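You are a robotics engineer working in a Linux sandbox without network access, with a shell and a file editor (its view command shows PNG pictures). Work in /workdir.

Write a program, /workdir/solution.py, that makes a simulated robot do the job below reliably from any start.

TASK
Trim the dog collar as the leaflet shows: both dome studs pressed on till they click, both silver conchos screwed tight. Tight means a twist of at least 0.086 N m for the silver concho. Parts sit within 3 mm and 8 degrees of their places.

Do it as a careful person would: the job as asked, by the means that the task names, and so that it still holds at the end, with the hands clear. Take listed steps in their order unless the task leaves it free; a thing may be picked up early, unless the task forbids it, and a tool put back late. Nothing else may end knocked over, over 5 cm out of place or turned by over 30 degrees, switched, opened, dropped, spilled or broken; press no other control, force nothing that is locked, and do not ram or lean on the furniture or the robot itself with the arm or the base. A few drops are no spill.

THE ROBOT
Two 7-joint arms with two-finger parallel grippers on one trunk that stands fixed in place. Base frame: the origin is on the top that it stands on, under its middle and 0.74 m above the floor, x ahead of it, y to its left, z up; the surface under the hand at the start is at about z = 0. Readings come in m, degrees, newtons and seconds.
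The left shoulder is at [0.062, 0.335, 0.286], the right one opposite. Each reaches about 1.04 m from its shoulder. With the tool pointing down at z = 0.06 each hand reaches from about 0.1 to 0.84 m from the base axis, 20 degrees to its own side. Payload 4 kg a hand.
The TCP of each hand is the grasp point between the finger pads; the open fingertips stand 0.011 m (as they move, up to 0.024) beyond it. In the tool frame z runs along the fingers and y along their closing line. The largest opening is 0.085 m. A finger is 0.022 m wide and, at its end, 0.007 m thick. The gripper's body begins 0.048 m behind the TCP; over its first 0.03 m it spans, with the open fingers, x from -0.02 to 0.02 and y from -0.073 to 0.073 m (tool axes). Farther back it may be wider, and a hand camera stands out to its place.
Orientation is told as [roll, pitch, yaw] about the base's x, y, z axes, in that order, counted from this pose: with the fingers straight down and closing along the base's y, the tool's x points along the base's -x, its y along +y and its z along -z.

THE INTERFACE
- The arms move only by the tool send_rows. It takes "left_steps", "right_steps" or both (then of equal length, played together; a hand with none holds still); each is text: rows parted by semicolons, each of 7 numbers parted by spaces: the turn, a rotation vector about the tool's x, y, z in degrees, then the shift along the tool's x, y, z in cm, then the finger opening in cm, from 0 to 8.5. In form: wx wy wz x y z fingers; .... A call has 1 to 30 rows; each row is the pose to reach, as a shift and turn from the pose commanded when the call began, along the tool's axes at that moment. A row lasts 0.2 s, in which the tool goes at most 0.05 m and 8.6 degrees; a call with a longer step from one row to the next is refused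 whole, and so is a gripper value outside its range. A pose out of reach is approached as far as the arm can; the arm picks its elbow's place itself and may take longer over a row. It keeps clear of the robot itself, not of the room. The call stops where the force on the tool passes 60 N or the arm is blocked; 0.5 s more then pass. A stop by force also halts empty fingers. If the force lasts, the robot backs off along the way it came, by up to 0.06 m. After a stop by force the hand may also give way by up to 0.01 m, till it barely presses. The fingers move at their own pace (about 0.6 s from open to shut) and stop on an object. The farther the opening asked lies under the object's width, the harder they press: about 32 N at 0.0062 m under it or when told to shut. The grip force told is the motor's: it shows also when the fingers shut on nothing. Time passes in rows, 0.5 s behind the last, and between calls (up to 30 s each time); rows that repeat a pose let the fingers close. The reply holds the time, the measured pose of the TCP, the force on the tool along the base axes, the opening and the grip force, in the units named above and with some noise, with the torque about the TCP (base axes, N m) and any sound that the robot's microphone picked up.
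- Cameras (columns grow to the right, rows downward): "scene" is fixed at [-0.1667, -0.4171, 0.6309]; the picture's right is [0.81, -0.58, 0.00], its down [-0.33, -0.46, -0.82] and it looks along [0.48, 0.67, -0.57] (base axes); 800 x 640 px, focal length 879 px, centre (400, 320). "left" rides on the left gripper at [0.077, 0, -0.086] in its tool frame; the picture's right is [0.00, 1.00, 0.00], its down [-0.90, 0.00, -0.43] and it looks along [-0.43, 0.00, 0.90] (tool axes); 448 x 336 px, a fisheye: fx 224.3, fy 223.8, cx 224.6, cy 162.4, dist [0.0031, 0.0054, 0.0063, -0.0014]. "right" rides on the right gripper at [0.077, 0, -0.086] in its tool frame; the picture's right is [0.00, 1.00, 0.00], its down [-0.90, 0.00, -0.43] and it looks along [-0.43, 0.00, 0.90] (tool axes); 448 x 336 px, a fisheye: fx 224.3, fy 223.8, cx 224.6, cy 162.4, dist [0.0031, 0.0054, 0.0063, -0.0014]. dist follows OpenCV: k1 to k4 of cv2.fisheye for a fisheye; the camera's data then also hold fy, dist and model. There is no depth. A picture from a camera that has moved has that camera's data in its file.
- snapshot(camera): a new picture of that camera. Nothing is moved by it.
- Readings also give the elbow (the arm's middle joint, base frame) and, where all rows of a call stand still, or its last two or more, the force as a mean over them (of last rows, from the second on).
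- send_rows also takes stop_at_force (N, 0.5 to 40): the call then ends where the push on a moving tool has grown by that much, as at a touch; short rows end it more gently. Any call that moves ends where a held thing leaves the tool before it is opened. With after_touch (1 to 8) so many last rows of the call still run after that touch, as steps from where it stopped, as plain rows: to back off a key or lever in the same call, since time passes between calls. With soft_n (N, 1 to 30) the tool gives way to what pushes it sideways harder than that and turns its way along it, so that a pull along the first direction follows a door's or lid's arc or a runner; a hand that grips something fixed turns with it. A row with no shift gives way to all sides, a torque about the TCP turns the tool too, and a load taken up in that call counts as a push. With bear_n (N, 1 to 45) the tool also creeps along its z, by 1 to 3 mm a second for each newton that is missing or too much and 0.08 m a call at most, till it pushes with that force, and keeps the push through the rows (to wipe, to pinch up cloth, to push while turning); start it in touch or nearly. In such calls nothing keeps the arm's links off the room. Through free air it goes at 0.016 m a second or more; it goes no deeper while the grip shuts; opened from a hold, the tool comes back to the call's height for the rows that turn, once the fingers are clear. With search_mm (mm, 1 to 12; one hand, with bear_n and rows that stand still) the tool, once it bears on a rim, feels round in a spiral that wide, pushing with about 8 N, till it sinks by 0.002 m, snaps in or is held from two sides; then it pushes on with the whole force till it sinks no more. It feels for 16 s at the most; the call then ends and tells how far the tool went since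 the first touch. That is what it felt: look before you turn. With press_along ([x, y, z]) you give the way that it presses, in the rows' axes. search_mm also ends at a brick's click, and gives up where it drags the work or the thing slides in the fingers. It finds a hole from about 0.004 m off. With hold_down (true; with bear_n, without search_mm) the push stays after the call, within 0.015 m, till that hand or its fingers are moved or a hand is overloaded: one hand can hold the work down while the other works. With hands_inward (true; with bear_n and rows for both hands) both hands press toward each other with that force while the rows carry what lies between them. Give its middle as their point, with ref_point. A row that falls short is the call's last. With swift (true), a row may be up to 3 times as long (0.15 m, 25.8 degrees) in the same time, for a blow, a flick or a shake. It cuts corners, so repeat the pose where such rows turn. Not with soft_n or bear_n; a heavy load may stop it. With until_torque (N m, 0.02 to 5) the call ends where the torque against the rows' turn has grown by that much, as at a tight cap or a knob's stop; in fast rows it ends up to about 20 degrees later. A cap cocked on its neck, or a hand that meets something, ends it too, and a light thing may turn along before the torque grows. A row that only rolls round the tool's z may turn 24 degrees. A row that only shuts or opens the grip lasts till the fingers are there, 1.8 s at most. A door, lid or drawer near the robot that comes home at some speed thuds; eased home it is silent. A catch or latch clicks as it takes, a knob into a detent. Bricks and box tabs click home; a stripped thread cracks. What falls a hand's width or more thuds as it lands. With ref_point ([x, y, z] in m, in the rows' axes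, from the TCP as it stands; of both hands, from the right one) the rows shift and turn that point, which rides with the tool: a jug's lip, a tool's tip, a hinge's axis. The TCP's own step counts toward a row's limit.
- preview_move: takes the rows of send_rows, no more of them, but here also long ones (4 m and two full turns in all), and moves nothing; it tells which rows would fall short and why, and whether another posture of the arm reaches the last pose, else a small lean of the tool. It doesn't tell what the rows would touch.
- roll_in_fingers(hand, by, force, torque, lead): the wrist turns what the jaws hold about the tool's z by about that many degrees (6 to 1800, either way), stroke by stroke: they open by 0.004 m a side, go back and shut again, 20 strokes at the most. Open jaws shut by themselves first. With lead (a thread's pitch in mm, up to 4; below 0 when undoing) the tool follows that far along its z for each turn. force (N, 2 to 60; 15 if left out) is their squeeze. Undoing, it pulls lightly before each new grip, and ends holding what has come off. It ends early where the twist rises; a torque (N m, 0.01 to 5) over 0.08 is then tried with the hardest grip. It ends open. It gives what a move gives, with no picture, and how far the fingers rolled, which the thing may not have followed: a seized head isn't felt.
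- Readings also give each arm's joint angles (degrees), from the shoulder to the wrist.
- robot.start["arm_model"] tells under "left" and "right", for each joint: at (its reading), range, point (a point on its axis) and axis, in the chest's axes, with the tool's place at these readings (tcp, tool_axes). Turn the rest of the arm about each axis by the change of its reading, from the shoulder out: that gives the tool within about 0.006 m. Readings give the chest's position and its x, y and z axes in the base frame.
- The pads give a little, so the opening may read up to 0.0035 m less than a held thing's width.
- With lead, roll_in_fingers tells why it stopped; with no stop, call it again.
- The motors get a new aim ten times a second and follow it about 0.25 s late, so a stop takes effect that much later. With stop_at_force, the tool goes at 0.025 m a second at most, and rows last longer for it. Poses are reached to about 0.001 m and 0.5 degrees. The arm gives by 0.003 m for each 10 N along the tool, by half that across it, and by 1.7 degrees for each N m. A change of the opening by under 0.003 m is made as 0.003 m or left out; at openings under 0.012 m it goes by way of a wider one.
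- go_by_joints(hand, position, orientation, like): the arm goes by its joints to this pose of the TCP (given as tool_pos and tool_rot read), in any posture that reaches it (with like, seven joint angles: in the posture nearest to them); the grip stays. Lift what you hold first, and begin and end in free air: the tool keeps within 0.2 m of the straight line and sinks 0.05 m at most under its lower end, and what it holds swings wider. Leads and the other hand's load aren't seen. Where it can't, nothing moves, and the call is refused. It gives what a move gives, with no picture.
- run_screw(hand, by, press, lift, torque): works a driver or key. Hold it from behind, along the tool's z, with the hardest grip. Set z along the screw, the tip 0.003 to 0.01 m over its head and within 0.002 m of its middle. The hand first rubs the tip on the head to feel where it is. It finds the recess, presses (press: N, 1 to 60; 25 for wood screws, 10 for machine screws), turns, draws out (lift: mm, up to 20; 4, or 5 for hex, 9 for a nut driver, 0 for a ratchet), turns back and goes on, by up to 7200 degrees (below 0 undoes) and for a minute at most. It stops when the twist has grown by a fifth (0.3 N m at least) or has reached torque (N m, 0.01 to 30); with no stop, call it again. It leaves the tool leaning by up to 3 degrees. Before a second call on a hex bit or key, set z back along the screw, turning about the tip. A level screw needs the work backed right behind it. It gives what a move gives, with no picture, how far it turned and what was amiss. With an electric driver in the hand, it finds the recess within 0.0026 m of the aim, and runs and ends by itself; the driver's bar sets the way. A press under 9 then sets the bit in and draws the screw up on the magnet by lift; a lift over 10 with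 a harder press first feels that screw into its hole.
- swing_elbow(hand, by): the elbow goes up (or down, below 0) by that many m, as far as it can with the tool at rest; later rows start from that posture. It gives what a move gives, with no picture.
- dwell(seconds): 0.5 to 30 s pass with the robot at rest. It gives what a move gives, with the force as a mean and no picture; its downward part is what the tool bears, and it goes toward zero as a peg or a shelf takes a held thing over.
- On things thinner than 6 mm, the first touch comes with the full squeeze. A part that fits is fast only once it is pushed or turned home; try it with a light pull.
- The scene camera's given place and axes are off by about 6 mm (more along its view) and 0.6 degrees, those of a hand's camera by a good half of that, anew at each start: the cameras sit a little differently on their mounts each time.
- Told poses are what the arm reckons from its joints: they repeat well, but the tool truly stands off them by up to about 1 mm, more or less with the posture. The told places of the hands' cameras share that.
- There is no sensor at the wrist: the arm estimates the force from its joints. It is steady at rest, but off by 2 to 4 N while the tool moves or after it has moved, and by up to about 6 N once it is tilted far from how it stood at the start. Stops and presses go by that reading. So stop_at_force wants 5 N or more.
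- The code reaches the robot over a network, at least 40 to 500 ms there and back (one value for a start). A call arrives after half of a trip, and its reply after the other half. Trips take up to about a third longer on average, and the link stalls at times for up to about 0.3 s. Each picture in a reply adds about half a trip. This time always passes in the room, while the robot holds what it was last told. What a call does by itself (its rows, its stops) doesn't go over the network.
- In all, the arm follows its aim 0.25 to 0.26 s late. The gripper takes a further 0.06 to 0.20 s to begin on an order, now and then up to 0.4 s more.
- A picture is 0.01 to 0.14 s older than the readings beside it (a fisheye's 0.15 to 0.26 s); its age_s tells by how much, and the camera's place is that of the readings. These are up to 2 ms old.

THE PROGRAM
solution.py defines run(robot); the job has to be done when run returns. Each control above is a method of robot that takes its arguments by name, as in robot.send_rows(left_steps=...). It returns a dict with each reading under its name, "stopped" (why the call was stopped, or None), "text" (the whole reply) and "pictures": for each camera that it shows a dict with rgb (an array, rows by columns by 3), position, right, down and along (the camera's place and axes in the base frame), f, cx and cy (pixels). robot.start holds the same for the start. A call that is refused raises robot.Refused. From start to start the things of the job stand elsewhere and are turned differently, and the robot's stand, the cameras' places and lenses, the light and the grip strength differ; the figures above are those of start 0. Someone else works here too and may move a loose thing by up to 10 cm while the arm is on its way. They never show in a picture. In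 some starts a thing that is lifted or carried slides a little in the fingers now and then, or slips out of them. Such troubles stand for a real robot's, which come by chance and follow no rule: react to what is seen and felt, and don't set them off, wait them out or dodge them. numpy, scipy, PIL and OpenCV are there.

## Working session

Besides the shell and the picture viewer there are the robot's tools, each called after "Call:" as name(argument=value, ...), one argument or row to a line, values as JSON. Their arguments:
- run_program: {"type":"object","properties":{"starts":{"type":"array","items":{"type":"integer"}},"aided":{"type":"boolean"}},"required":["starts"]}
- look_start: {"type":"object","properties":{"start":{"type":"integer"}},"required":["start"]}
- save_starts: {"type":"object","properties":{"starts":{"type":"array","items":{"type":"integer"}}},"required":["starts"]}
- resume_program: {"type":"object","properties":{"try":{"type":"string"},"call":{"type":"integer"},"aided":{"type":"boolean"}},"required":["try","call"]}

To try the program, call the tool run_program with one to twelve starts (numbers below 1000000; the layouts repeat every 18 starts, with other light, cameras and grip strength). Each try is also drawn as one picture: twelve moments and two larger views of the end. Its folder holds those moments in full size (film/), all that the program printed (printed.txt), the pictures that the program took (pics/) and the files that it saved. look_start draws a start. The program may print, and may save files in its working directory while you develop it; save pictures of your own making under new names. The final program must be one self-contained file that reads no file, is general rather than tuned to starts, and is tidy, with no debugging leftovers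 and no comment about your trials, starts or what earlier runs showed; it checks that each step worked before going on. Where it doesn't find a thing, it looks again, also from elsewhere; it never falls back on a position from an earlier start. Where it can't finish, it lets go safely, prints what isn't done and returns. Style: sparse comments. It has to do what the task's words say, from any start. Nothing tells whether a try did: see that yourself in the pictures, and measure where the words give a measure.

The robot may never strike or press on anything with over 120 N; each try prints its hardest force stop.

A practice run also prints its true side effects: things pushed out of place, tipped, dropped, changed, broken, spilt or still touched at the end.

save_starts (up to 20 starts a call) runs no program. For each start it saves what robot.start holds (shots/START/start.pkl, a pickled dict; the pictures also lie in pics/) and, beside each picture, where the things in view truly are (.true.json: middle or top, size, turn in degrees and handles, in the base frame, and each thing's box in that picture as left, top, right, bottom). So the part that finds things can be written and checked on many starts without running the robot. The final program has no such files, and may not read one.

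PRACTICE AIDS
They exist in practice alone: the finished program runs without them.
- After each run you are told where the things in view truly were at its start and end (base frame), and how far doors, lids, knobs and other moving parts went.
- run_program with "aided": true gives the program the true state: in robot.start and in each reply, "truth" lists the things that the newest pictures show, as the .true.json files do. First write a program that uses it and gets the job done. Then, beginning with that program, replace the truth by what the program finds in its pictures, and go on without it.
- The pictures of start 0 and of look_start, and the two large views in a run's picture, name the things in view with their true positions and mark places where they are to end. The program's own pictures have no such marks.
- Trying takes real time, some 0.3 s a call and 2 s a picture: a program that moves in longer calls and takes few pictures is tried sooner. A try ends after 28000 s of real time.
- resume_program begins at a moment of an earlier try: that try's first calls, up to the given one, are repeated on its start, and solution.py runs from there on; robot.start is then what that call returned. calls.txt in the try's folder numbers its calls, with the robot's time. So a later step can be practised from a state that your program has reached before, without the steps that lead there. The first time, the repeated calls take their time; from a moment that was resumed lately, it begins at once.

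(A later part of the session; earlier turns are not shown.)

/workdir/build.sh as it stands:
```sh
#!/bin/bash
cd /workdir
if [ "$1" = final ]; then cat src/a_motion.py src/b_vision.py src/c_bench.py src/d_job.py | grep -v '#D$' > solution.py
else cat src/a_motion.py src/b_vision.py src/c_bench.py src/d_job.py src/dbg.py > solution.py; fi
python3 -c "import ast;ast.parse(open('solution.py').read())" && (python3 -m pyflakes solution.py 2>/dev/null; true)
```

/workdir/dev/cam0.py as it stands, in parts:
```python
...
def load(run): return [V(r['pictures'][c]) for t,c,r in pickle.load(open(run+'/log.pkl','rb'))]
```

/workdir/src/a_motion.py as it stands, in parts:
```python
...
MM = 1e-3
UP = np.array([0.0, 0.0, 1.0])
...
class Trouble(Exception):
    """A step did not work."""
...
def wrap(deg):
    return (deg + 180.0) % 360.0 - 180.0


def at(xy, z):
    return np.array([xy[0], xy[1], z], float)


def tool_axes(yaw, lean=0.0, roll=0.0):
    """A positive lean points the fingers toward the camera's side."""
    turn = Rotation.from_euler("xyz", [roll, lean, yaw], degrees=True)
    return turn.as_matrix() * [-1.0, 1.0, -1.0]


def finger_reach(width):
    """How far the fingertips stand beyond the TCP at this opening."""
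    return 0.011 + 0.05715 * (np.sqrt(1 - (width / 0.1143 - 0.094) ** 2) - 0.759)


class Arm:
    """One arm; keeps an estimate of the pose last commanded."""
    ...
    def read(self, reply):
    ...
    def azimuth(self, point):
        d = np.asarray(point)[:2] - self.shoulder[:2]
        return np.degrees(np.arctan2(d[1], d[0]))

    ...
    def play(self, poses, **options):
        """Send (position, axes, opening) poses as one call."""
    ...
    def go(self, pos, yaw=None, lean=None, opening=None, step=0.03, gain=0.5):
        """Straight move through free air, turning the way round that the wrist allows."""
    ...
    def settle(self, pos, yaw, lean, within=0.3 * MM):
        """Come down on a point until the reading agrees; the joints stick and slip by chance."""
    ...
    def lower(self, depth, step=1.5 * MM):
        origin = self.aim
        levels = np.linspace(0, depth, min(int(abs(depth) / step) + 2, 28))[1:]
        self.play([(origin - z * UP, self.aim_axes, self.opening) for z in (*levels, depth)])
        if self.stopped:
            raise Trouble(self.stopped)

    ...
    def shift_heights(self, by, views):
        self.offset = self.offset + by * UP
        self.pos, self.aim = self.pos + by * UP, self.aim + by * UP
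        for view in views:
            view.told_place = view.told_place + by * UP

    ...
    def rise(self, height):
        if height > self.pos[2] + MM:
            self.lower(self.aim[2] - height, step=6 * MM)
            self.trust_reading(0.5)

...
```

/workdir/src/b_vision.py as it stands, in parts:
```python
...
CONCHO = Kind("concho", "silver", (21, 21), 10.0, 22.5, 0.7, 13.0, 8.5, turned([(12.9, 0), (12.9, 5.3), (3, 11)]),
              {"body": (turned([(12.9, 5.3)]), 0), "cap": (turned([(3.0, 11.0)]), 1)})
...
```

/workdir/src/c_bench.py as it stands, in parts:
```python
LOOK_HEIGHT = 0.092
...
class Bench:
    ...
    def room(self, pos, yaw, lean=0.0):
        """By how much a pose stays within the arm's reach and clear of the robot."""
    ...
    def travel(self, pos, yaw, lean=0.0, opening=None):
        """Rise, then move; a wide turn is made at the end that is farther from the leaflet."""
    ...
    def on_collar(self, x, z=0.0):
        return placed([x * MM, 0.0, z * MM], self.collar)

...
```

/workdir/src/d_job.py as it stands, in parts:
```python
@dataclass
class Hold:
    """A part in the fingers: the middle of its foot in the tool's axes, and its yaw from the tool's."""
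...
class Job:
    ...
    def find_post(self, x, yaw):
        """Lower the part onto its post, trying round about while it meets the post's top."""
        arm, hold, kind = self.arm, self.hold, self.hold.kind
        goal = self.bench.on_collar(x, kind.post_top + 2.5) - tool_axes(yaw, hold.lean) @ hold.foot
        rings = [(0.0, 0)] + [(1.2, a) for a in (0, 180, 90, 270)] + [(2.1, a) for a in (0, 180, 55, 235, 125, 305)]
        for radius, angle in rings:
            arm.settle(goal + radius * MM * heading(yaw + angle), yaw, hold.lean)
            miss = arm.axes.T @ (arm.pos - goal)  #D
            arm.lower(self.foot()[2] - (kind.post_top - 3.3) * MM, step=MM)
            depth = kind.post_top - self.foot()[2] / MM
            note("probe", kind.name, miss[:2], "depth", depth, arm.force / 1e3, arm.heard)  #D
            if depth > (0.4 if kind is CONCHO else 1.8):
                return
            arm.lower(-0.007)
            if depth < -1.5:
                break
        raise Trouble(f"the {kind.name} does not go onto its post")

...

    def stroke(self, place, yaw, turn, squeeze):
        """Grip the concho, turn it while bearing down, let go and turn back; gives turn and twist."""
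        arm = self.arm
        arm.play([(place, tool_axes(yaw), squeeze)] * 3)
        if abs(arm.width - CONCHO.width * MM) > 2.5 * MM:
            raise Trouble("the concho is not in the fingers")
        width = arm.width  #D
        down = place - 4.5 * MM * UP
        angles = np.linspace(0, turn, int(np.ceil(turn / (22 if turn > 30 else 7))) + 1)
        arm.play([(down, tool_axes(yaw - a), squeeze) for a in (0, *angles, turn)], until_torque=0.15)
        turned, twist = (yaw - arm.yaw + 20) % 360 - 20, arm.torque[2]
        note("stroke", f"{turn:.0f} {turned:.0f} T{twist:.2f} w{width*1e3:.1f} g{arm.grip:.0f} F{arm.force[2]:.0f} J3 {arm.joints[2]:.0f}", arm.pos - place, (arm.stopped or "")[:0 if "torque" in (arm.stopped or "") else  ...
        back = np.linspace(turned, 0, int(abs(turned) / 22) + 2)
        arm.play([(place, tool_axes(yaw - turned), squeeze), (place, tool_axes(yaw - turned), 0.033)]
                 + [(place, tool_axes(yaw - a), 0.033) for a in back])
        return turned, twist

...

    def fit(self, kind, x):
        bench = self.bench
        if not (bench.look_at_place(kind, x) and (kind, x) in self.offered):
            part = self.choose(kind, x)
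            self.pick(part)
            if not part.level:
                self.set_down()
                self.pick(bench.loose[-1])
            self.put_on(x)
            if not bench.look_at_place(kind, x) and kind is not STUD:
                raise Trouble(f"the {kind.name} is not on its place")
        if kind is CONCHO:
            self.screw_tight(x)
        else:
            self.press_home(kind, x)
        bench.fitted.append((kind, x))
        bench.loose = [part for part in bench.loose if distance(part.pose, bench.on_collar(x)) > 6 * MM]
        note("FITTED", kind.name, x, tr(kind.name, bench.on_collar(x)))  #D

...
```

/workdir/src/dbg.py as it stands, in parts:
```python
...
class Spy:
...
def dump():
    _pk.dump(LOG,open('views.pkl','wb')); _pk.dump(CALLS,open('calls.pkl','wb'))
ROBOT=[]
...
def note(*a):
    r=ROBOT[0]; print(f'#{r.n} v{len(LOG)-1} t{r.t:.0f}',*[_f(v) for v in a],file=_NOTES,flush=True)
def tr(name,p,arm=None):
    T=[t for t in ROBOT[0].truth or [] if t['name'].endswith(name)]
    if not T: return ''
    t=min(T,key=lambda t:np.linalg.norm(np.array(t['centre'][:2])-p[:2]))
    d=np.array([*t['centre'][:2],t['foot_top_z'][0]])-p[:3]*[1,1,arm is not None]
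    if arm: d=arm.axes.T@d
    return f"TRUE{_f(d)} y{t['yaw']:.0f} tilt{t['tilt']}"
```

Call:
run_program(
  starts=[0],
  aided=true,
)

```text
start 0: the program ran to its end; ended at 751 s after 432 calls; force stops 0; side effects: none; picture: runs/024_start0/film.png
truly, at the start (base frame, m): dog collar middle [0.193, 0.177, 0.006], turned 99.0 degrees; brass plate middle [0.385, 0.069, 0.018], turned -91.0 degrees; leather rosette middle [0.388, 0.264, 0.019], turned -91.0 degrees; leather rosette middle [0.383, -0.064, 0.019], turned -91.0 degrees; silver concho middle [0.387, 0.199, 0.022], turned 89.0 degrees; dome stud middle [0.386, 0.146, 0.022], turned 89.0 degrees; silver concho middle [0.382, -0.126, 0.022], turned 89.0 degrees; dome stud middle [0.383, -0.008, 0.022], turned 89.0 degrees; peg board middle [0.385, 0.071, 0.01], turned -91.0 degrees; collar leaflet middle [0.571, 0.16, 0.133], turned -90.0 degrees; leather ring middle [0.33, -0.24, 0.006], turned -90.0 degrees; leather ring middle [0.26, -0.24, 0.006], turned -90.0 degrees; maul head middle [0.42, -0.295, 0.031], turned -90.0 degrees; leather ring middle [0.33, -0.31, 0.006], turned -90.0 degrees; leather ring middle [0.26, -0.31, 0.006], turned -90.0 degrees
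truly, at the end (base frame, m): dog collar middle [0.239, 0.201, 0.006], turned 98.0 degrees; brass plate middle [0.238, 0.205, 0.006], turned 98.0 degrees; leather rosette middle [0.228, 0.28, 0.007], turned -79.0 degrees; leather rosette middle [0.249, 0.129, 0.007], turned -77.0 degrees; silver concho middle [0.228, 0.28, 0.016], turned 150.0 degrees; dome stud middle [0.235, 0.231, 0.013], turned 97.0 degrees; silver concho middle [0.249, 0.129, 0.017], turned 116.0 degrees; dome stud middle [0.242, 0.178, 0.013], turned 98.0 degrees; peg board middle [0.385, 0.071, 0.01], turned -91.0 degrees; collar leaflet middle [0.571, 0.16, 0.133], turned -90.0 degrees; leather ring middle [0.26, -0.24, 0.006], turned -90.0 degrees; leather ring middle [0.33, -0.24, 0.006], turned -90.0 degrees
Looking again: the concho does not go onto its post
The collar is trimmed.
```

```bash
cd /workdir && grep -n "FITTED rosette -76" runs/024_start0/notes.txt; sed -n '/FITTED rosette -76/,$p' runs/024_start0/notes.txt | grep -v " place -\?0" | cut -c1-200
```

```text
76:#193 v34 t310 FITTED rosette -76.00 TRUE[1.04 1.35 5] y-81 tilt0
#193 v34 t310 FITTED rosette -76.00 TRUE[1.04 1.35 5] y-81 tilt0
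#195 v35 t312 part concho -0.0000 [0.56, 0.08] [182.6 248.5 8.5 98.9] [3.02 -2.36 0 0]
#195 v35 t312 aim 76.00 0.96 {'strap': 0.91, ('rosette', 76.0): 0.95} [-0.48 1.08 0 0.02]
#198 v36 t319 part concho 0.97 [0.98, 1.0] [385.5 197.8 17.0 -91.0] [4.41 5.23 0 0]
#198 v36 t319 part concho 0.97 [0.98, 1.0] [385.5 197.8 17.0 -91.0] [-0 -0 0 0]
#202 v37 t326 hover -90.99 0.0000 True 0.96 [0.39 0.48 0 0]
#208 v37 t335 grip [-0.17 0 24.7] 0.0227 31.70 [-0.04 0.27 0.34]
#212 v38 t340 over 0.67 1.80 0.93 [0.07 0.01 -0.06 -0.1] TRUE[0.91 0.02 0.6] y99 tilt1
#218 v38 t351 probe concho [-0.08 -0.04] depth -0.40 [0.6 -0.2 5.3] ['heard: snap']
#223 v38 t360 probe concho [-1.34 0.26] depth -0.20 [0.6 -2.3 5.5] ['heard: snap']
#227 v38 t366 probe concho [1.27 -0.24] depth -0.0996 [0.1 -1 4.8] ['heard: snap']
#231 v38 t373 probe concho [0.21 1.32] depth -0.20 [-0.3 -1.9 5.6] ['heard: snap']
#239 v38 t388 probe concho [0.15 -1.43] depth -0.40 [-0.4 -1.9 5] ['heard: snap']
#244 v38 t396 probe concho [-2.31 0.02] depth -0.0994 [-0.1 -0.6 4.1] ['heard: snap']
#248 v38 t403 probe concho [1.87 -0.14] depth -0.20 [0 -1.1 5.6] ['heard: snap']
#252 v38 t410 probe concho [-1.45 1.67] depth -0.30 [-0.1 -1.4 5.6] ['heard: snap']
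#256 v38 t417 probe concho [1.23 -1.96] depth -0.10 [-0.3 -2 5.1] ['heard: snap']
#261 v38 t425 probe concho [1.47 1.72] depth -0.40 [0.3 -2 3.8] ['heard: snap']
#265 v38 t432 probe concho [-1.3 -1.95] depth -0.40 [-0.2 -1.5 3.8] ['heard: snap']
#266 v38 t434 TROUBLE the concho does not go onto its post
#270 v39 t440 set down [229.6 280.5 0] [229.8 281.1 12.5] 0.0127
#278 v41 t455 survey 0.51 [236.0 230.0 0 -82.0] 0.73 [382.0 70.0 0 -91.0]
#294 v49 t482 ends [0.74, 0.94]
#294 v49 t482 mount [1.26 -2.33 3.35] [-0.48 -0.25 -0.02] 0.21 [239.3 205.6 0 97.8] [383.8 70.0 0 -91.0] [1.52 1.97 4.18 0.64]
#294 v49 t482 seek concho 1.06 [229.5 279.0 12.0 -90.0]
#296 v50 t489 part concho 0.25 [1.0, 0.0] [229.4 280.8 8.5 97.8] [0.38 -0.11 0 0]
#296 v50 t489 aim 76.00 0.94 {'strap': 0.9, ('rosette', 76.0): 0.83} [0.32 -0.35 0 0.11]
#302 v50 t500 stroke 20 20 T0.09 w22.7 g18 F5 J3 -7 [0 1.08 0.34]  ['heard: snap']
#305 v50 t505 stroke 20 20 T0.01 w22.4 g17 F5 J3 -16 [-0.3 1.18 -0.56]  ['heard: snap']
#308 v50 t510 stroke 20 20 T0.16 w22.4 g17 F6 J3 -25 [0.2 0.88 -0.56]  ['heard: snap']
#311 v50 t518 stroke 165 165 T0.05 w22.7 g17 F4 J3 52 [0 0.48 -1.36]  ['heard: snap']
#314 v50 t527 stroke 165 165 T0.04 w22.4 g18 F5 J3 51 [-0.2 0.68 -0.96]  ['heard: snap']
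#317 v50 t534 stroke 165 40 T0.00 w22.7 g18 F1 J3 -14 [-0.1 0.58 0.04]  ['heard: snap']
#320 v50 t540 stroke 20 20 T0.06 w22.7 g18 F6 J3 -36 [-0.1 0.48 -0.26]  ['heard: snap']
#323 v50 t545 stroke 20 20 T0.04 w22.7 g17 F6 J3 -45 [-0.4 0.18 -0.46]  ['heard: snap']
#326 v50 t552 stroke 165 78 T0.09 w22.4 g18 F0 J3 -2 [1.1 0.98 -0.56]  ['heard: snap']
#329 v50 t558 stroke 20 20 T0.09 w22.7 g18 F7 J3 -50 [0.7 0.58 -0.16]  ['heard: snap']
#332 v50 t563 stroke 20 20 T0.03 w22.7 g18 F6 J3 -62 [0.6 0.88 -0.36]  ['heard: snap']
#335 v50 t569 stroke 20 20 T0.02 w22.1 g18 F8 J3 -63 [0.7 0.18 -0.36]  ['heard: snap']
#338 v50 t575 stroke 165 129 T0.28 w22.7 g18 F0 J3 26 [2.1 -0.12 -1.46]  ['heard: snap']
#341 v50 t583 stroke 20 20 T0.00 w22.4 g18 F6 J3 -40 [0.2 0.08 -0.26]  ['heard: snap']
#344 v50 t588 stroke 20 20 T-0.01 w22.7 g18 F9 J3 -49 [0.1 -0.32 0.14]  ['heard: snap']
#347 v50 t596 stroke 165 165 T0.18 w22.4 g17 F4 J3 58 [0.4 0.18 -1.46]  ['heard: snap']
#350 v50 t603 stroke 20 20 T0.10 w22.7 g18 F6 J3 -37 [0.5 0.28 -0.16]  ['heard: snap']
#353 v50 t609 stroke 20 20 T0.15 w22.4 g18 F7 J3 -47 [0.2 0.28 -0.46]  ['heard: snap']
#356 v50 t614 stroke 20 20 T0.13 w22.7 g18 F6 J3 -56 [0.2 -0.12 0.04]  ['heard: snap']
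#359 v50 t620 stroke 20 17 T0.28 w22.7 g18 F1 J3 -58 [0 -0.02 0.14]  ['heard: snap']
#362 v50 t625 stroke 20 20 T0.09 w22.1 g17 F9 J3 -59 [-0.1 0.18 0.04]  ['heard: snap']
#365 v50 t630 stroke 20 20 T0.04 w22.7 g18 F6 J3 -61 [-0.1 0.78 0.24]  ['heard: snap']
#366 v50 t632 screwed 1001.81 [0.05, 0.04] [0.18, 0.1, 0.14, 0.12, 0.28, 0.08, 0.04]
#367 v50 t635 FITTED concho 76.00 TRUE[-0.2 -0.52 10.0] y151 tilt0
#369 v51 t637 part concho -0.0000 [0.16, 0.5] [250.1 130.0 8.5 97.9] [0 0 0 0]
#369 v51 t637 aim -76.00 0.91 {'strap': 0.81, ('rosette', -76.0): 0.91} [0.21 -0.69 0 0.34]
#371 v52 t640 part concho 0.96 [0.98, 1.0] [381.4 -126.5 17.0 -91.0] [5.02 -0.03 0 0]
#371 v52 t640 part concho 0.96 [0.98, 1.0] [381.4 -126.5 17.0 -91.0] [0 -0.01 0 0]
#374 v53 t643 hover -90.99 0.0000 True 0.89 [-0.07 -0.64 0 0]
#379 v53 t650 grip [0.01 -0 25.5] 0.0227 32.00 [0.21 -0.01 0.34]
#383 v54 t656 over 0.67 0.27 0.90 [0.22 0.03 0.28 -0.12] TRUE[0.07 0.23 -0.6] y98 tilt0
#390 v54 t668 probe concho [-0.13 -0.03] depth 0.60 [0 -0.5 4.3] ['heard: snap']
#395 v55 t676 part concho 1.01 [1.0, 1.0] [250.6 129.4 8.5 98.3] [-0.19 0.07 0 0]
#395 v55 t676 aim -76.00 0.89 {'strap': 0.83, ('rosette', -76.0): 0.88} [-0.42 -0.15 0 0.01]
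#401 v55 t687 stroke 20 20 T0.10 w22.7 g18 F8 J3 -68 [0 0.8 -0.66]  ['heard: snap']
#404 v55 t692 stroke 20 12 T0.07 w22.7 g17 F-0 J3 -71 [0.3 -0.6 -0.76]  ['heard: snap']
#407 v55 t698 stroke 20 18 T0.20 w22.4 g17 F1 J3 -70 [0.2 -0 -0.76]  ['heard: snap']
#410 v55 t706 stroke 190 190 T0.13 w22.7 g19 F6 J3 7 [0.8 -0.2 -1.36]  ['heard: snap']
#413 v55 t715 stroke 20 20 T0.08 w22.7 g17 F6 J3 -56 [0 -0.2 -1.36]  ['heard: snap']
#416 v55 t720 stroke 20 20 T0.13 w22.1 g18 F0 J3 -66 [-0.4 -0 -0.16]  ['heard: snap']
#419 v55 t726 stroke 20 20 T-0.02 w22.7 g18 F9 J3 -67 [-0.2 -0 -0.06]  ['heard: snap']
#422 v55 t731 stroke 20 18 T0.28 w22.7 g19 F0 J3 -68 [0.2 -0.1 -1.06]  ['heard: snap']
#425 v55 t736 stroke 20 20 T0.12 w22.4 g18 F9 J3 -70 [0.3 -0.3 -1.26]  ['heard: snap']
#428 v55 t741 stroke 20 20 T0.19 w22.7 g18 F6 J3 -72 [0.3 -0.3 -1.16]  ['heard: snap']
#429 v55 t743 screwed 310.56 [] [0.16, 0.11, 0.16, 0.01, 0.31, 0.15, 0.22]
#430 v55 t746 FITTED concho -76.00 TRUE[-1.4 -0.2 12.0] y116 tilt0
```

```bash
cd /workdir && python3 - <<'E'
import pickle,numpy as np
C=pickle.load(open('/workdir/runs/024_start0/calls.pkl','rb'))
for n,name,tag,kw,r in C[296:322]+C[395:412]:
    T=[(t['foot_top_z'][0],t['yaw']) for t in r.get('truth',[]) if t['name'].endswith('concho') and t['centre'][0]<.3]
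    print(n,len(kw.get('right_steps','').split(';')),r['right_tool_rot'],r['right_joint angles'],'Fz',r['right_force'][2],'T',r['right_torque'],r['right_gripper_width'],T,r['right_elbow'])
import pickle
s=pickle.load(open('/workdir/shots/0/start.pkl','rb'))
print(s['arm_model']['right']['range'])
E
```

```text
297 8 [-0.1, -0.1, -35.2] [68.9, 56.2, -13.1, 57.7, 11.8, 67.4, 63.9] Fz -0.9 T [-0.16, 0.33, 0.13] 0.0365 [(0.012, 114.0)] [0.1901, -0.006, 0.521]
298 3 [0.2, -0.1, -35.0] [69.6, 58.6, -11.3, 60.4, 11.2, 61.9, 64.2] Fz 0.1 T [0.13, 0.22, 0.18] 0.0365 [(0.012, 114.0)] [0.19, 0.004, 0.5061]
299 6 [0.1, -0.1, -35.0] [69.6, 59.0, -11.3, 60.3, 11.2, 61.6, 64.1] Fz -0.1 T [0.06, 0.2, 0.21] 0.0365 [(0.012, 114.0)] [0.191, 0.0049, 0.5039]
300 5 [0.1, -0.1, -35.0] [69.6, 59.9, -11.2, 60.6, 11.4, 60.4, 64.0] Fz -0.4 T [0.13, 0.18, 0.18] 0.0365 [(0.012, 114.0)] [0.1919, 0.009, 0.4981]
301 3 [0.2, -0.1, -35.0] [69.7, 59.9, -11.2, 60.5, 11.4, 60.4, 64.0] Fz -0.2 T [0.12, 0.18, 0.13] 0.0227 [(0.012, 114.0)] [0.1911, 0.0089, 0.498]
302 6 [0.1, 0.0, -55.0] [71.4, 59.7, -7.0, 60.4, 7.0, 60.3, 46.6] Fz 5.4 T [-0.14, 0.2, 0.09] 0.0227 [(0.012, 94.0)] [0.1808, 0.012, 0.4989]
303 4 [0.1, -0.1, -34.9] [66.1, 61.1, -20.2, 60.2, 20.2, 61.6, 59.0] Fz -1.0 T [0.12, 0.38, 0.15] 0.0328 [(0.012, 94.0)] [0.2141, 0.0031, 0.491]
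304 3 [0.1, -0.1, -35.1] [66.0, 61.2, -20.1, 60.2, 20.1, 61.6, 59.0] Fz -0.7 T [0.11, 0.38, 0.13] 0.0224 [(0.012, 94.0)] [0.2139, 0.0038, 0.4909]
305 6 [0.3, 0.1, -54.9] [67.7, 60.5, -15.8, 60.6, 15.9, 60.6, 41.5] Fz 5.0 T [0.03, 0.41, 0.01] 0.0221 [(0.012, 77.0)] [0.2039, 0.006, 0.494]
306 4 [0.2, -0.1, -35.0] [62.6, 62.7, -28.9, 60.2, 28.9, 63.3, 54.3] Fz -0.1 T [-0.13, 0.31, 0.06] 0.0336 [(0.012, 78.0)] [0.2372, -0.0021, 0.4809]
307 3 [0.2, 0.0, -35.2] [62.6, 62.7, -28.8, 60.2, 28.8, 63.3, 54.3] Fz 0.1 T [-0.13, 0.33, 0.08] 0.0224 [(0.012, 77.0)] [0.2372, -0.0021, 0.4809]
308 6 [0.2, 0.1, -55.1] [64.2, 61.9, -24.6, 60.2, 24.6, 62.2, 36.7] Fz 5.6 T [-0.16, 0.27, 0.16] 0.0224 [(0.012, 57.0)] [0.227, 0.0011, 0.4862]
309 4 [0.2, 0.0, -35.2] [59.4, 65.0, -38.1, 59.9, 37.8, 65.9, 49.6] Fz -0.1 T [-0.06, 0.58, 0.0] 0.0328 [(0.012, 57.0)] [0.259, -0.0071, 0.467]
310 3 [0.2, 0.0, -35.2] [59.4, 65.0, -38.0, 60.0, 37.8, 65.9, 49.7] Fz 0.5 T [-0.08, 0.54, 0.04] 0.0227 [(0.012, 57.0)] [0.259, -0.0071, 0.467]
311 11 [-0.1, -0.1, 160.0] [95.2, 67.0, 52.5, 62.3, -50.5, 71.6, -67.4] Fz 4.4 T [-0.21, 0.37, 0.05] 0.0227 [(0.012, -107.0)] [0.0319, 0.0579, 0.446]
312 11 [0.2, 0.0, -34.9] [57.3, 66.9, -44.7, 59.7, 44.2, 68.3, 47.0] Fz 0.7 T [0.14, 0.38, 0.04] 0.0328 [(0.012, -107.0)] [0.2751, -0.01, 0.455]
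313 3 [0.1, 0.0, -35.1] [57.3, 66.9, -44.6, 59.6, 44.0, 68.3, 47.0] Fz 0.7 T [0.12, 0.37, 0.06] 0.0224 [(0.012, -107.0)] [0.274, -0.0101, 0.455]
314 11 [-0.2, 0.0, 160.1] [94.8, 66.4, 50.9, 62.3, -48.8, 70.8, -68.1] Fz 4.7 T [0.31, 0.46, 0.04] 0.0221 [(0.012, 87.0)] [0.035, 0.057, 0.4501]
315 11 [0.1, -0.1, -35.0] [57.8, 66.4, -43.1, 59.8, 42.7, 67.8, 47.5] Fz -1.4 T [0.19, 0.45, 0.03] 0.0336 [(0.012, 87.0)] [0.2708, -0.0092, 0.458]
316 3 [0.1, -0.1, -35.0] [57.8, 66.4, -43.0, 59.8, 42.5, 67.8, 47.6] Fz -0.6 T [0.12, 0.42, -0.04] 0.0227 [(0.012, 87.0)] [0.2701, -0.0089, 0.4589]
317 11 [-0.3, 0.1, -75.0] [68.2, 60.4, -14.3, 60.2, 13.9, 60.9, 22.8] Fz 0.8 T [-0.09, 0.29, 0.0] 0.0227 [(0.012, 48.0)] [0.201, 0.0071, 0.495]
318 5 [-0.1, 0.1, -34.7] [58.5, 65.7, -40.4, 59.6, 39.8, 67.0, 49.4] Fz -0.5 T [0.09, 0.14, 0.06] 0.0333 [(0.012, 48.0)] [0.265, -0.0079, 0.4631]
319 3 [-0.1, 0.1, -34.8] [58.6, 65.7, -40.3, 59.6, 39.7, 67.0, 49.4] Fz -0.3 T [0.11, 0.14, 0.08] 0.0227 [(0.012, 48.0)] [0.265, -0.0079, 0.4631]
320 6 [-0.3, 0.1, -54.6] [59.9, 64.7, -36.2, 59.6, 35.6, 65.7, 31.6] Fz 6.5 T [-0.1, 0.54, 0.06] 0.0224 [(0.012, 28.0)] [0.2559, -0.0059, 0.4689]
321 4 [-0.1, 0.2, -34.6] [55.8, 68.5, -49.4, 59.5, 48.4, 70.3, 45.6] Fz -0.3 T [-0.05, 0.37, -0.01] 0.0328 [(0.012, 28.0)] [0.2851, -0.0122, 0.4451]
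322 3 [0.0, 0.2, -34.7] [55.8, 68.4, -49.3, 59.7, 48.3, 70.1, 45.5] Fz 0.2 T [0.05, 0.47, 0.01] 0.0227 [(0.012, 28.0)] [0.2851, -0.0122, 0.4451]
396 10 [-0.3, -0.2, -16.8] [31.3, 64.4, -74.8, 91.5, 63.9, 75.9, 47.2] Fz 0.0 T [0.06, 0.19, -0.03] 0.036 [(0.01, 151.0), (0.012, 97.0)] [0.3869, -0.1429, 0.473]
397 3 [-0.3, -0.2, -16.9] [31.9, 68.0, -72.3, 93.3, 67.9, 72.7, 44.9] Fz -0.1 T [0.01, 0.39, 0.09] 0.036 [(0.01, 151.0), (0.012, 97.0)] [0.3949, -0.1342, 0.449]
398 6 [0.2, 0.0, -16.9] [31.6, 68.3, -72.0, 93.8, 68.4, 71.8, 44.6] Fz 0.0 T [0.03, 0.47, 0.13] 0.036 [(0.01, 151.0), (0.012, 97.0)] [0.3959, -0.134, 0.4469]
399 6 [0.2, 0.0, -16.8] [31.9, 69.1, -71.0, 94.2, 69.4, 70.6, 44.1] Fz -0.1 T [0.19, 0.39, 0.11] 0.036 [(0.01, 151.0), (0.012, 97.0)] [0.3971, -0.1319, 0.4409]
400 3 [0.2, 0.0, -16.9] [31.9, 69.1, -71.0, 94.1, 69.4, 70.6, 44.1] Fz 0.0 T [0.2, 0.42, 0.11] 0.0227 [(0.01, 151.0), (0.012, 97.0)] [0.3971, -0.1319, 0.4409]
401 6 [0.3, -0.1, -37.0] [32.6, 67.5, -68.5, 94.2, 67.7, 68.5, 24.8] Fz 8.0 T [-0.07, 0.33, 0.1] 0.0224 [(0.01, 151.0), (0.012, 77.0)] [0.3911, -0.1301, 0.4519]
402 4 [0.2, 0.0, -16.8] [31.5, 70.2, -72.5, 94.3, 70.8, 72.0, 43.6] Fz -0.3 T [0.15, 0.25, 0.01] 0.0328 [(0.01, 150.0), (0.012, 77.0)] [0.401, -0.133, 0.434]
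403 3 [0.2, 0.0, -16.8] [31.4, 70.2, -72.6, 94.3, 70.7, 72.0, 43.6] Fz 0.3 T [0.11, 0.24, -0.01] 0.0227 [(0.01, 150.0), (0.012, 77.0)] [0.401, -0.133, 0.434]
404 6 [0.3, -0.1, -28.8] [31.8, 69.1, -71.0, 94.4, 69.7, 70.6, 32.0] Fz -0.4 T [0.18, 0.43, 0.07] 0.0227 [(0.01, 150.0), (0.012, 66.0)] [0.397, -0.132, 0.441]
405 4 [-0.1, 0.1, -17.2] [31.6, 70.4, -72.8, 93.8, 70.5, 72.6, 43.5] Fz -0.1 T [0.02, 0.29, 0.08] 0.0328 [(0.01, 150.0), (0.012, 66.0)] [0.401, -0.132, 0.4329]
406 3 [-0.1, 0.1, -17.2] [31.6, 70.4, -72.8, 93.8, 70.5, 72.6, 43.6] Fz 0.0 T [0.02, 0.29, 0.08] 0.0224 [(0.01, 150.0), (0.012, 66.0)] [0.401, -0.132, 0.4329]
407 6 [-0.1, 0.0, -35.2] [32.1, 68.9, -70.4, 93.9, 68.9, 70.3, 26.2] Fz 1.0 T [0.07, 0.25, 0.2] 0.0224 [(0.01, 150.0), (0.012, 45.0)] [0.3961, -0.131, 0.4432]
408 4 [-0.1, 0.1, -16.7] [31.3, 71.5, -74.3, 93.9, 71.8, 73.9, 43.3] Fz 0.7 T [0.14, 0.4, 0.18] 0.0323 [(0.01, 150.0), (0.012, 45.0)] [0.405, -0.1319, 0.425]
409 3 [-0.1, 0.1, -17.2] [31.3, 71.5, -74.2, 93.9, 71.7, 73.8, 42.8] Fz 0.6 T [0.15, 0.32, 0.15] 0.0227 [(0.01, 150.0), (0.012, 45.0)] [0.405, -0.1319, 0.425]
410 12 [0.1, 0.0, 153.0] [71.7, 44.9, 7.2, 95.7, -7.9, 40.0, -87.6] Fz 5.7 T [-0.08, 0.53, 0.13] 0.0221 [(0.01, 150.0), (0.012, -133.0)] [0.158, -0.0492, 0.5839]
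411 12 [0.0, 0.0, -17.0] [35.0, 62.2, -60.3, 94.3, 60.7, 61.8, 48.7] Fz -1.0 T [0.22, 0.47, 0.21] 0.0333 [(0.01, 150.0), (0.012, -133.0)] [0.3681, -0.125, 0.487]
412 3 [0.0, 0.0, -17.0] [35.0, 62.2, -60.3, 94.1, 60.6, 61.9, 48.9] Fz -0.5 T [0.18, 0.4, 0.23] 0.0227 [(0.01, 150.0), (0.012, -133.0)] [0.3681, -0.125, 0.487]
[[-175.0, 175.0], [-126.0, 126.0], [-175.0, 175.0], [2.0, 145.0], [-175.0, 175.0], [-117.0, 117.0], [-175.0, 175.0]]
```

```bash
cd /workdir && cat src/t_x.py && python3 - <<'E'
import pickle
C=pickle.load(open('/workdir/runs/024_start0/calls.pkl','rb'))
print(C[295][1],C[295][4].keys()); print(C[294][1],C[294][4].keys())
print(C[316][4]['text'])
E
```

```text
def run(robot):
    robot = Spy(robot); ROBOT.append(robot)
    arm, idle = Arm(robot, "right"), Arm(robot, "left")
    idle.park()
    T={t['name']:t for t in robot.start['truth']}
    b=np.array(T['peg board']['centre']); u=heading(T['peg board']['yaw'])
    for p,top,yaw,w in ((b-.065*heading(0),0,-90,.022),(b-.065*heading(0),0,90,.022),(b-.065*heading(0),0,-90,0.0),(b-.065*heading(0),0,-90,0.036),(b-.065*heading(0)+.15*u,0,-90,.022),(b-.06*heading(0)-.15*u,0,-90,.022),(b-.160*u,.008,-90,.022),(b+.167*u,.008,-90,.022)):
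        arm.go(at(arm.pos,.075)); arm.go(at(p,.075),yaw,0.0,w); arm.go(at(p,top+finger_reach(w)+.005))
        out=[]
        for d in (6,2,2,2):
            arm.lower(d*MM); out.append(f"{(arm.pos[2]-finger_reach(arm.width)-top)*1e3:.1f}/{arm.force[2]:.0f}N")
        note('touch',yaw,w,top,*out,arm.width)
        arm.lower(-.01); arm.trust_reading(1)
    dump()
snapshot dict_keys(['stopped', 'text', 'taken', 'truth'])
send_rows dict_keys(['stopped', 'text', 'time_s', 'left_tool_pos', 'left_tool_rot', 'left_force', 'left_torque', 'left_gripper_width', 'left_grip_force', 'left_joint angles', 'left_elbow', 'right_tool_pos', 'right_tool_rot', 'right_force', 'right_torque', 'right_gripper_width', 'right_grip_force', 'right_joint angles', 'right_elbow', "right joints allow a turn about the tool's z of", 'chest position', 'chest axes', 'truth'])
time_s: 534.4
left_tool_pos: [0.5199, 0.3353, 0.7203]
left_tool_rot: [-0.3, 60.0, 179.6]
left_force: [-3.3, -0.7, -0.5]
left_torque: [0.15, -0.19, 0.01]
left_gripper_width: 0.0851
left_grip_force: 0.1
left_joint angles: [-19.3, -9.6, -11.5, 65.7, -8.9, 64.0, 6.5]
left_elbow: [-0.0087, 0.3119, 0.7011]
right_tool_pos: [0.2291, 0.2811, 0.034]
right_tool_rot: [-0.3, 0.1, -75.0]
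right_force: [0.4, 0.3, 0.8]
right_torque: [-0.09, 0.29, 0.0]
right_gripper_width: 0.0227
right_grip_force: 17.9
right_joint angles: [68.2, 60.4, -14.3, 60.2, 13.9, 60.9, 22.8]
right_elbow: [0.201, 0.0071, 0.495]
right joints allow a turn about the tool's z of: [230.0, -170.0]
chest position: [-0.0001, 0.0, 0.2858]
chest axes: [[1.0, 0.0, 0.0], [0.0, 1.0, 0.0], [0.0, 0.0, 1.0]]
stopped in row 5 (right hand): the torque grew by the amount asked; the commanded pose is now the measured one
```

```bash
cd /workdir && cat > src/t_x.py <<'E'
def run(robot):
    robot = Spy(robot); ROBOT.append(robot)
    robot.start=dict(robot.start); robot.start['arm_model']=ARM_MODEL
    arm = Arm(robot, "right"); arm.shift_heights(0.29e-3,[])
    place=np.array([.2294,.2808,0.0099+finger_reach(.0225)])
    def T():
        t=min([t for t in robot.truth if t['name'].endswith('concho')],key=lambda t:np.hypot(t['centre'][0]-.229,t['centre'][1]-.28))
        c=[t for t in robot.truth if t['name']=='dog collar']; r=min([t for t in robot.truth if t['name'].endswith('rosette')],key=lambda t:np.hypot(t['centre'][0]-.229,t['centre'][1]-.28))
        return t['yaw'],t['foot_top_z'][0],c[0]['yaw'] if c else None,r['yaw']
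    middle=arm.azimuth(place)-180; yaw=middle+70; span=150
    arm.go(at(place,.092),yaw,0.0,.036); arm.settle(place+.012*UP,yaw,0.0,.5*MM); arm.lower(arm.pos[2]-place[2],step=3*MM)
    sq=.0188; down=place-4.5*MM*UP; total=0; extra=0
    for k in range(40):
        arm.play([(place,tool_axes(yaw),sq)]*3+[(down,tool_axes(yaw),sq)]*2)
        t0,f0,y0=arm.torque[2],arm.force[2],T()[0]
        arm.play([(down,tool_axes(yaw-a),sq) for a in (3,6)])
        t1,f1,y1=arm.torque[2],arm.force[2],T()[0]
        s=f"{t0:.2f} d{t1-t0:.2f} F{f0:.0f},{f1:.0f} g{arm.grip:.0f} dy{wrap(y0-y1):.0f}"
        if wrap(y0-y1)>3 and total<2100:
            arm.play([(down,tool_axes(yaw-a),sq) for a in np.linspace(6,span,8)[1:]],until_torque=0.15)
            s+=f" | {wrap(yaw-arm.yaw):.0f} d{arm.torque[2]-t0:.2f} F{arm.force[2]:.0f} {'STOP' if arm.stopped else ''} dy{(y1-T()[0])%360:.0f}"
        else: extra+=1
        total+=(y0-T()[0]+20)%360-20
        turned=wrap(yaw-arm.yaw); z=(arm.pos-place)
        arm.play([(place,tool_axes(yaw-turned),sq),(place,tool_axes(yaw-turned),.033)]+[(place,tool_axes(yaw-a),.033) for a in np.linspace(turned,0,int(abs(turned)/22)+2)])
        note(s,'tot',total,T(),z,'J3',arm.joints[2],arm.heard)
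        if extra>11: break
    arm.rise(.09)
    dump()
E
python3 - <<'E'
import pickle,numpy as np
s=pickle.load(open('/workdir/shots/0/start.pkl','rb'))
open('/workdir/dev/model.py','w').write('\nARM_MODEL='+repr(s['arm_model'])+'\n')
E
cat > test.sh <<'E'
#!/bin/bash
cd /workdir; cat src/a_motion.py src/b_vision.py src/c_bench.py src/d_job.py src/dbg.py dev/model.py src/${1:-t_x}.py > solution.py; python3 -c "import ast;ast.parse(open('solution.py').read())"
E
chmod +x test.sh; ./test.sh; head -c 300 dev/model.py
```

```text
ARM_MODEL={'left': {'at': [16.48, -13.44, 2.49, 126.88, 0.6, 66.63, 165.65], 'range': [[-175.0, 175.0], [-126.0, 126.0], [-175.0, 175.0], [2.0, 145.0], [-175.0, 175.0], [-117.0, 117.0], [-175.0, 175.0]], 'point': [[0.06, 0.33, -0.1283], [0.0615, 0.3352, 0.0], [0.0165, 0.3551, 0.2047], [-0.032, 0.36
```

Call:
resume_program(
  try="024_start0",
  call=295,
  aided=true,
)

```text
start 0: the program ran to its end; ended at 714 s after 117 calls; force stops 0; side effects: none; picture: runs/025_start0/film.png
truly, at the start (base frame, m): dog collar middle [0.193, 0.177, 0.006], turned 99.0 degrees; brass plate middle [0.385, 0.069, 0.018], turned -91.0 degrees; leather rosette middle [0.388, 0.264, 0.019], turned -91.0 degrees; leather rosette middle [0.383, -0.064, 0.019], turned -91.0 degrees; silver concho middle [0.387, 0.199, 0.022], turned 89.0 degrees; dome stud middle [0.386, 0.146, 0.022], turned 89.0 degrees; silver concho middle [0.382, -0.126, 0.022], turned 89.0 degrees; dome stud middle [0.383, -0.008, 0.022], turned 89.0 degrees; peg board middle [0.385, 0.071, 0.01], turned -91.0 degrees; collar leaflet middle [0.571, 0.16, 0.133], turned -90.0 degrees; leather ring middle [0.33, -0.24, 0.006], turned -90.0 degrees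; leather ring middle [0.26, -0.24, 0.006], turned -90.0 degrees; maul head middle [0.42, -0.295, 0.031], turned -90.0 degrees; leather ring middle [0.33, -0.31, 0.006], turned -90.0 degrees; leather ring middle [0.26, -0.31, 0.006], turned -90.0 degrees
truly, at the end (base frame, m): dog collar middle [0.243, 0.203, 0.006], turned 99.0 degrees; brass plate middle [0.242, 0.206, 0.006], turned 99.0 degrees; leather rosette middle [0.23, 0.281, 0.006], turned -77.0 degrees; leather rosette middle [0.254, 0.131, 0.007], turned -74.0 degrees; silver concho middle [0.23, 0.281, 0.014], turned -144.0 degrees; dome stud middle [0.238, 0.233, 0.013], turned 98.0 degrees; silver concho middle [0.382, -0.126, 0.022], turned 89.0 degrees; dome stud middle [0.246, 0.179, 0.013], turned 99.0 degrees; peg board middle [0.385, 0.071, 0.01], turned -91.0 degrees; collar leaflet middle [0.571, 0.16, 0.133], turned -90.0 degrees
```

```bash
cd /workdir && cat runs/025_start0/notes.txt | cut -c1-200
```

```text
#8 v-1 t502 0.00 d0.11 F6,5 g18 dy6 | 36 d0.25 F0 STOP dy31 tot 37.00 (77.0, 0.012, 98.0, -78.0) [0.2 0.9 -0.78] J3 -27.40 []
#12 v-1 t510 0.07 d-0.02 F6,6 g18 dy7 | 85 d0.16 F-0 STOP dy81 tot 125.00 (-11.0, 0.012, 98.0, -78.0) [0.3 0.3 -1.08] J3 -53.80 []
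#16 v-1 t519 0.14 d0.06 F8,8 g19 dy6 | 150 d-0.09 F3  dy145 tot 276.00 (-163.0, 0.012, 98.0, -78.0) [0.5 0.2 -1.18] J3 -54.10 []
#20 v-1 t529 0.09 d-0.04 F7,7 g18 dy5 | 150 d-0.12 F4  dy146 tot 427.00 (45.0, 0.012, 98.0, -78.0) [0.3 0.4 -1.48] J3 -54.20 []
#24 v-1 t538 0.11 d-0.04 F6,6 g18 dy6 | 150 d-0.08 F4  dy147 tot 580.00 (-108.0, 0.011, 98.0, -78.0) [1.1 0.2 -1.58] J3 -54.40 []
#28 v-1 t547 0.07 d0.01 F6,8 g18 dy6 | 150 d-0.04 F6  dy145 tot 731.00 (101.0, 0.011, 98.0, -78.0) [2.3 -0.4 -0.98] J3 -54.50 []
#32 v-1 t556 0.18 d0.02 F6,6 g19 dy6 | 150 d-0.03 F4  dy145 tot 882.00 (-50.0, 0.011, 97.0, -79.0) [0.7 0.8 -1.18] J3 -54.40 []
#36 v-1 t562 -0.02 d0.01 F8,8 g19 dy6 | 42 d0.21 F-1 STOP dy37 tot 925.00 (-92.0, 0.011, 98.0, -79.0) [1 0.9 0.02] J3 -57.20 []
#40 v-1 t571 0.09 d0.04 F7,7 g18 dy6 | 150 d0.03 F4  dy142 tot 1073.00 (120.0, 0.01, 98.0, -78.0) [2.4 -1.3 -1.38] J3 -57.30 []
#44 v-1 t577 0.11 d0.06 F7,8 g18 dy5 | 17 d0.16 F0 STOP dy7 tot 1085.00 (108.0, 0.01, 98.0, -78.0) [0 -0.1 -1.08] J3 -60.80 []
#48 v-1 t583 -0.01 d-0.07 F6,6 g18 dy6 | 28 d0.10 F0 STOP dy23 tot 1114.00 (79.0, 0.01, 98.0, -78.0) [0.1 0.2 -0.28] J3 -51.40 []
#52 v-1 t592 0.12 d-0.05 F6,8 g18 dy6 | 150 d-0.09 F4  dy146 tot 1266.00 (-73.0, 0.01, 98.0, -78.0) [0.5 0.6 -1.18] J3 -52.20 []
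#56 v-1 t600 0.08 d0.00 F5,6 g19 dy6 | 92 d-0.08 F1 STOP dy90 tot 1362.00 (-169.0, 0.01, 98.0, -78.0) [0.9 0.1 -0.98] J3 -52.50 []
#60 v-1 t610 0.03 d0.15 F6,5 g19 dy6 | 151 d0.12 F3  dy144 tot 1512.00 (39.0, 0.01, 98.0, -78.0) [0.6 0.2 -0.88] J3 -52.90 []
#64 v-1 t620 -0.04 d0.12 F7,7 g19 dy6 | 150 d0.21 F3  dy143 tot 1661.00 (-111.0, 0.009, 98.0, -79.0) [0.1 0.8 -0.88] J3 -52.80 []
#68 v-1 t631 0.14 d-0.08 F6,5 g19 dy6 | 144 d-0.08 F-0 STOP dy137 tot 1804.00 (106.0, 0.009, 98.0, -79.0) [-0.6 1 -1.18] J3 -56.60 []
#72 v-1 t638 -0.07 d0.10 F6,6 g18 dy6 | 53 d0.27 F1 STOP dy48 tot 1858.00 (52.0, 0.009, 98.0, -79.0) [0.7 0.3 -0.88] J3 -59.30 []
#76 v-1 t648 0.03 d0.01 F5,6 g19 dy6 | 143 d0.08 F-0 STOP dy138 tot 2002.00 (-92.0, 0.009, 98.0, -78.0) [1.1 0.2 -1.18] J3 -41.40 []
#80 v-1 t654 -0.06 d0.03 F6,6 g18 dy5 | 62 d0.17 F-0 STOP dy45 tot 2052.00 (-143.0, 0.008, 99.0, -77.0) [-0.5 -0.2 -1.08] J3 -44.20 []
#83 v-1 t659 0.09 d0.22 F6,6 g19 dy0 tot 2052.00 (-143.0, 0.008, 99.0, -77.0) [-0.3 0.9 -0.98] J3 -43.70 []
#86 v-1 t664 0.06 d0.15 F6,6 g18 dy0 tot 2052.00 (-143.0, 0.008, 99.0, -77.0) [-0.3 1.3 -0.48] J3 -43.40 []
#89 v-1 t668 0.05 d0.32 F6,6 g19 dy0 tot 2052.00 (-143.0, 0.008, 99.0, -77.0) [-0.5 0.9 -0.78] J3 -43.10 []
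#92 v-1 t674 0.06 d0.20 F8,5 g18 dy0 tot 2052.00 (-143.0, 0.008, 99.0, -77.0) [-0.6 1.1 -0.88] J3 -43.90 []
#95 v-1 t678 0.22 d0.16 F6,6 g18 dy0 tot 2052.00 (-144.0, 0.008, 99.0, -77.0) [-0.5 0.4 -0.88] J3 -43.60 []
#98 v-1 t683 0.21 d0.23 F6,5 g18 dy0 tot 2052.00 (-144.0, 0.008, 99.0, -77.0) [-0.4 0.9 -0.98] J3 -43.30 []
#101 v-1 t688 0.16 d0.27 F7,6 g18 dy0 tot 2052.00 (-144.0, 0.008, 99.0, -77.0) [-0.1 0.8 -0.88] J3 -43.00 []
#104 v-1 t692 0.15 d0.34 F8,6 g19 dy0 tot 2052.00 (-144.0, 0.008, 99.0, -77.0) [-0.5 0.9 -0.78] J3 -44.00 []
#107 v-1 t697 0.23 d0.19 F6,5 g19 dy0 tot 2052.00 (-144.0, 0.008, 99.0, -77.0) [-0.5 0.9 -0.98] J3 -43.70 []
#110 v-1 t701 0.16 d0.12 F7,6 g19 dy0 tot 2052.00 (-144.0, 0.008, 99.0, -77.0) [-0.2 0.9 -1.28] J3 -43.30 []
#113 v-1 t706 0.04 d0.30 F6,5 g18 dy0 tot 2052.00 (-144.0, 0.008, 99.0, -77.0) [-0.8 1.2 -0.88] J3 -43.00 []
#116 v-1 t711 0.10 d0.21 F7,4 g18 dy0 tot 2052.00 (-144.0, 0.008, 99.0, -77.0) [-0.4 1.1 -0.68] J3 -44.30 []
```

```bash
cd /workdir && python3 - <<'E'
p='src/d_job.py'; s=open(p).read()
a=s.index('    def stroke'); b=s.index('    def fit(self')
s=s[:a]+'''    def feel_twist(self, place, yaw, squeeze):
        """Grip the concho, bear down so that the collar stays put, and feel a short turn."""
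        arm, down = self.arm, place - BEAR_DOWN * UP
        arm.play([(place, tool_axes(yaw), squeeze)] * 3 + [(down, tool_axes(yaw), squeeze)] * 2)
        if arm.stopped or abs(arm.width - CONCHO.width * MM) > 2.5 * MM:
            raise Trouble("the concho is not in the fingers")
        before = arm.torque[2]
        arm.play([(down, tool_axes(yaw - a), squeeze) for a in (3, 6)])
        return arm.torque[2] - before

    def screw_tight(self, x):
        """Stroke by stroke; the pads slip before the thread can strip, and the noisy twist is averaged."""
        arm, bench = self.arm, self.bench
        place = bench.on_collar(x, CONCHO.seat + 1.4) + finger_reach(CONCHO.width * MM) * UP
        middle = arm.azimuth(place) - 180
        yaws = [a for a in np.arange(middle + 65, middle - 100, -5) if bench.room(place, a) > 0]
        if len(yaws) < 8:
            raise Trouble("the concho is out of reach")
        yaw, span = yaws[0], min(yaws[0] - yaws[-1], 140)
        bench.travel(at(place, LOOK_HEIGHT), yaw, 0.0, 0.036)
        arm.settle(place + 0.012 * UP, yaw, 0.0, 0.5 * MM)
        arm.lower(arm.pos[2] - place[2], step=3 * MM)
        total, felt, squeeze = 0.0, [], 0.019
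        while len(felt) < 7 or np.mean(felt) < 1.45 * TIGHT:
            if total > 1.4 * THREAD:
                raise Trouble("the concho does not get tight")
            if len(felt) > 10:
                felt, squeeze = [], 0.0
            felt.append(self.feel_twist(place, yaw, squeeze))
            last = felt[-1]  #D
            if np.mean(felt) < 0.9 * TIGHT:
                felt, turn = [], np.clip(THREAD - total, 40, span)
                arm.play([(arm.aim, tool_axes(yaw - a), squeeze) for a in np.linspace(6, turn, int(turn / 22) + 2)[1:]],
                         until_torque=0.2)
            turned = wrap(yaw - arm.yaw)
            total += turned
            note("stroke", f"{last:.2f} {turned:.0f} {total:.0f} g{arm.grip:.0f} F{arm.force[2]:.0f}", tr("concho", place), arm.heard[-1:])  #D
            arm.play([(place, tool_axes(yaw - turned), opening) for opening in (squeeze, 0.033)]
                     + [(place, tool_axes(yaw - a), 0.033) for a in np.linspace(turned, 0, int(abs(turned) / 22) + 2)])
        note("screwed", total, np.mean(felt))  #D
        arm.rise(LOOK_HEIGHT)

'''+s[b:]
s=s.replace('''            if depth > (0.4 if kind is CONCHO else 1.8):
                return''','''            if depth > 1.8 or kind is CONCHO:
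                return''')
s=s.replace('''@dataclass
class Hold:''','''TIGHT = 0.086
THREAD = 2050.0
BEAR_DOWN = 4.5 * MM


@dataclass
class Hold:''')
open(p,'w').write(s)
E
./build.sh
```

```text
(no output)
```

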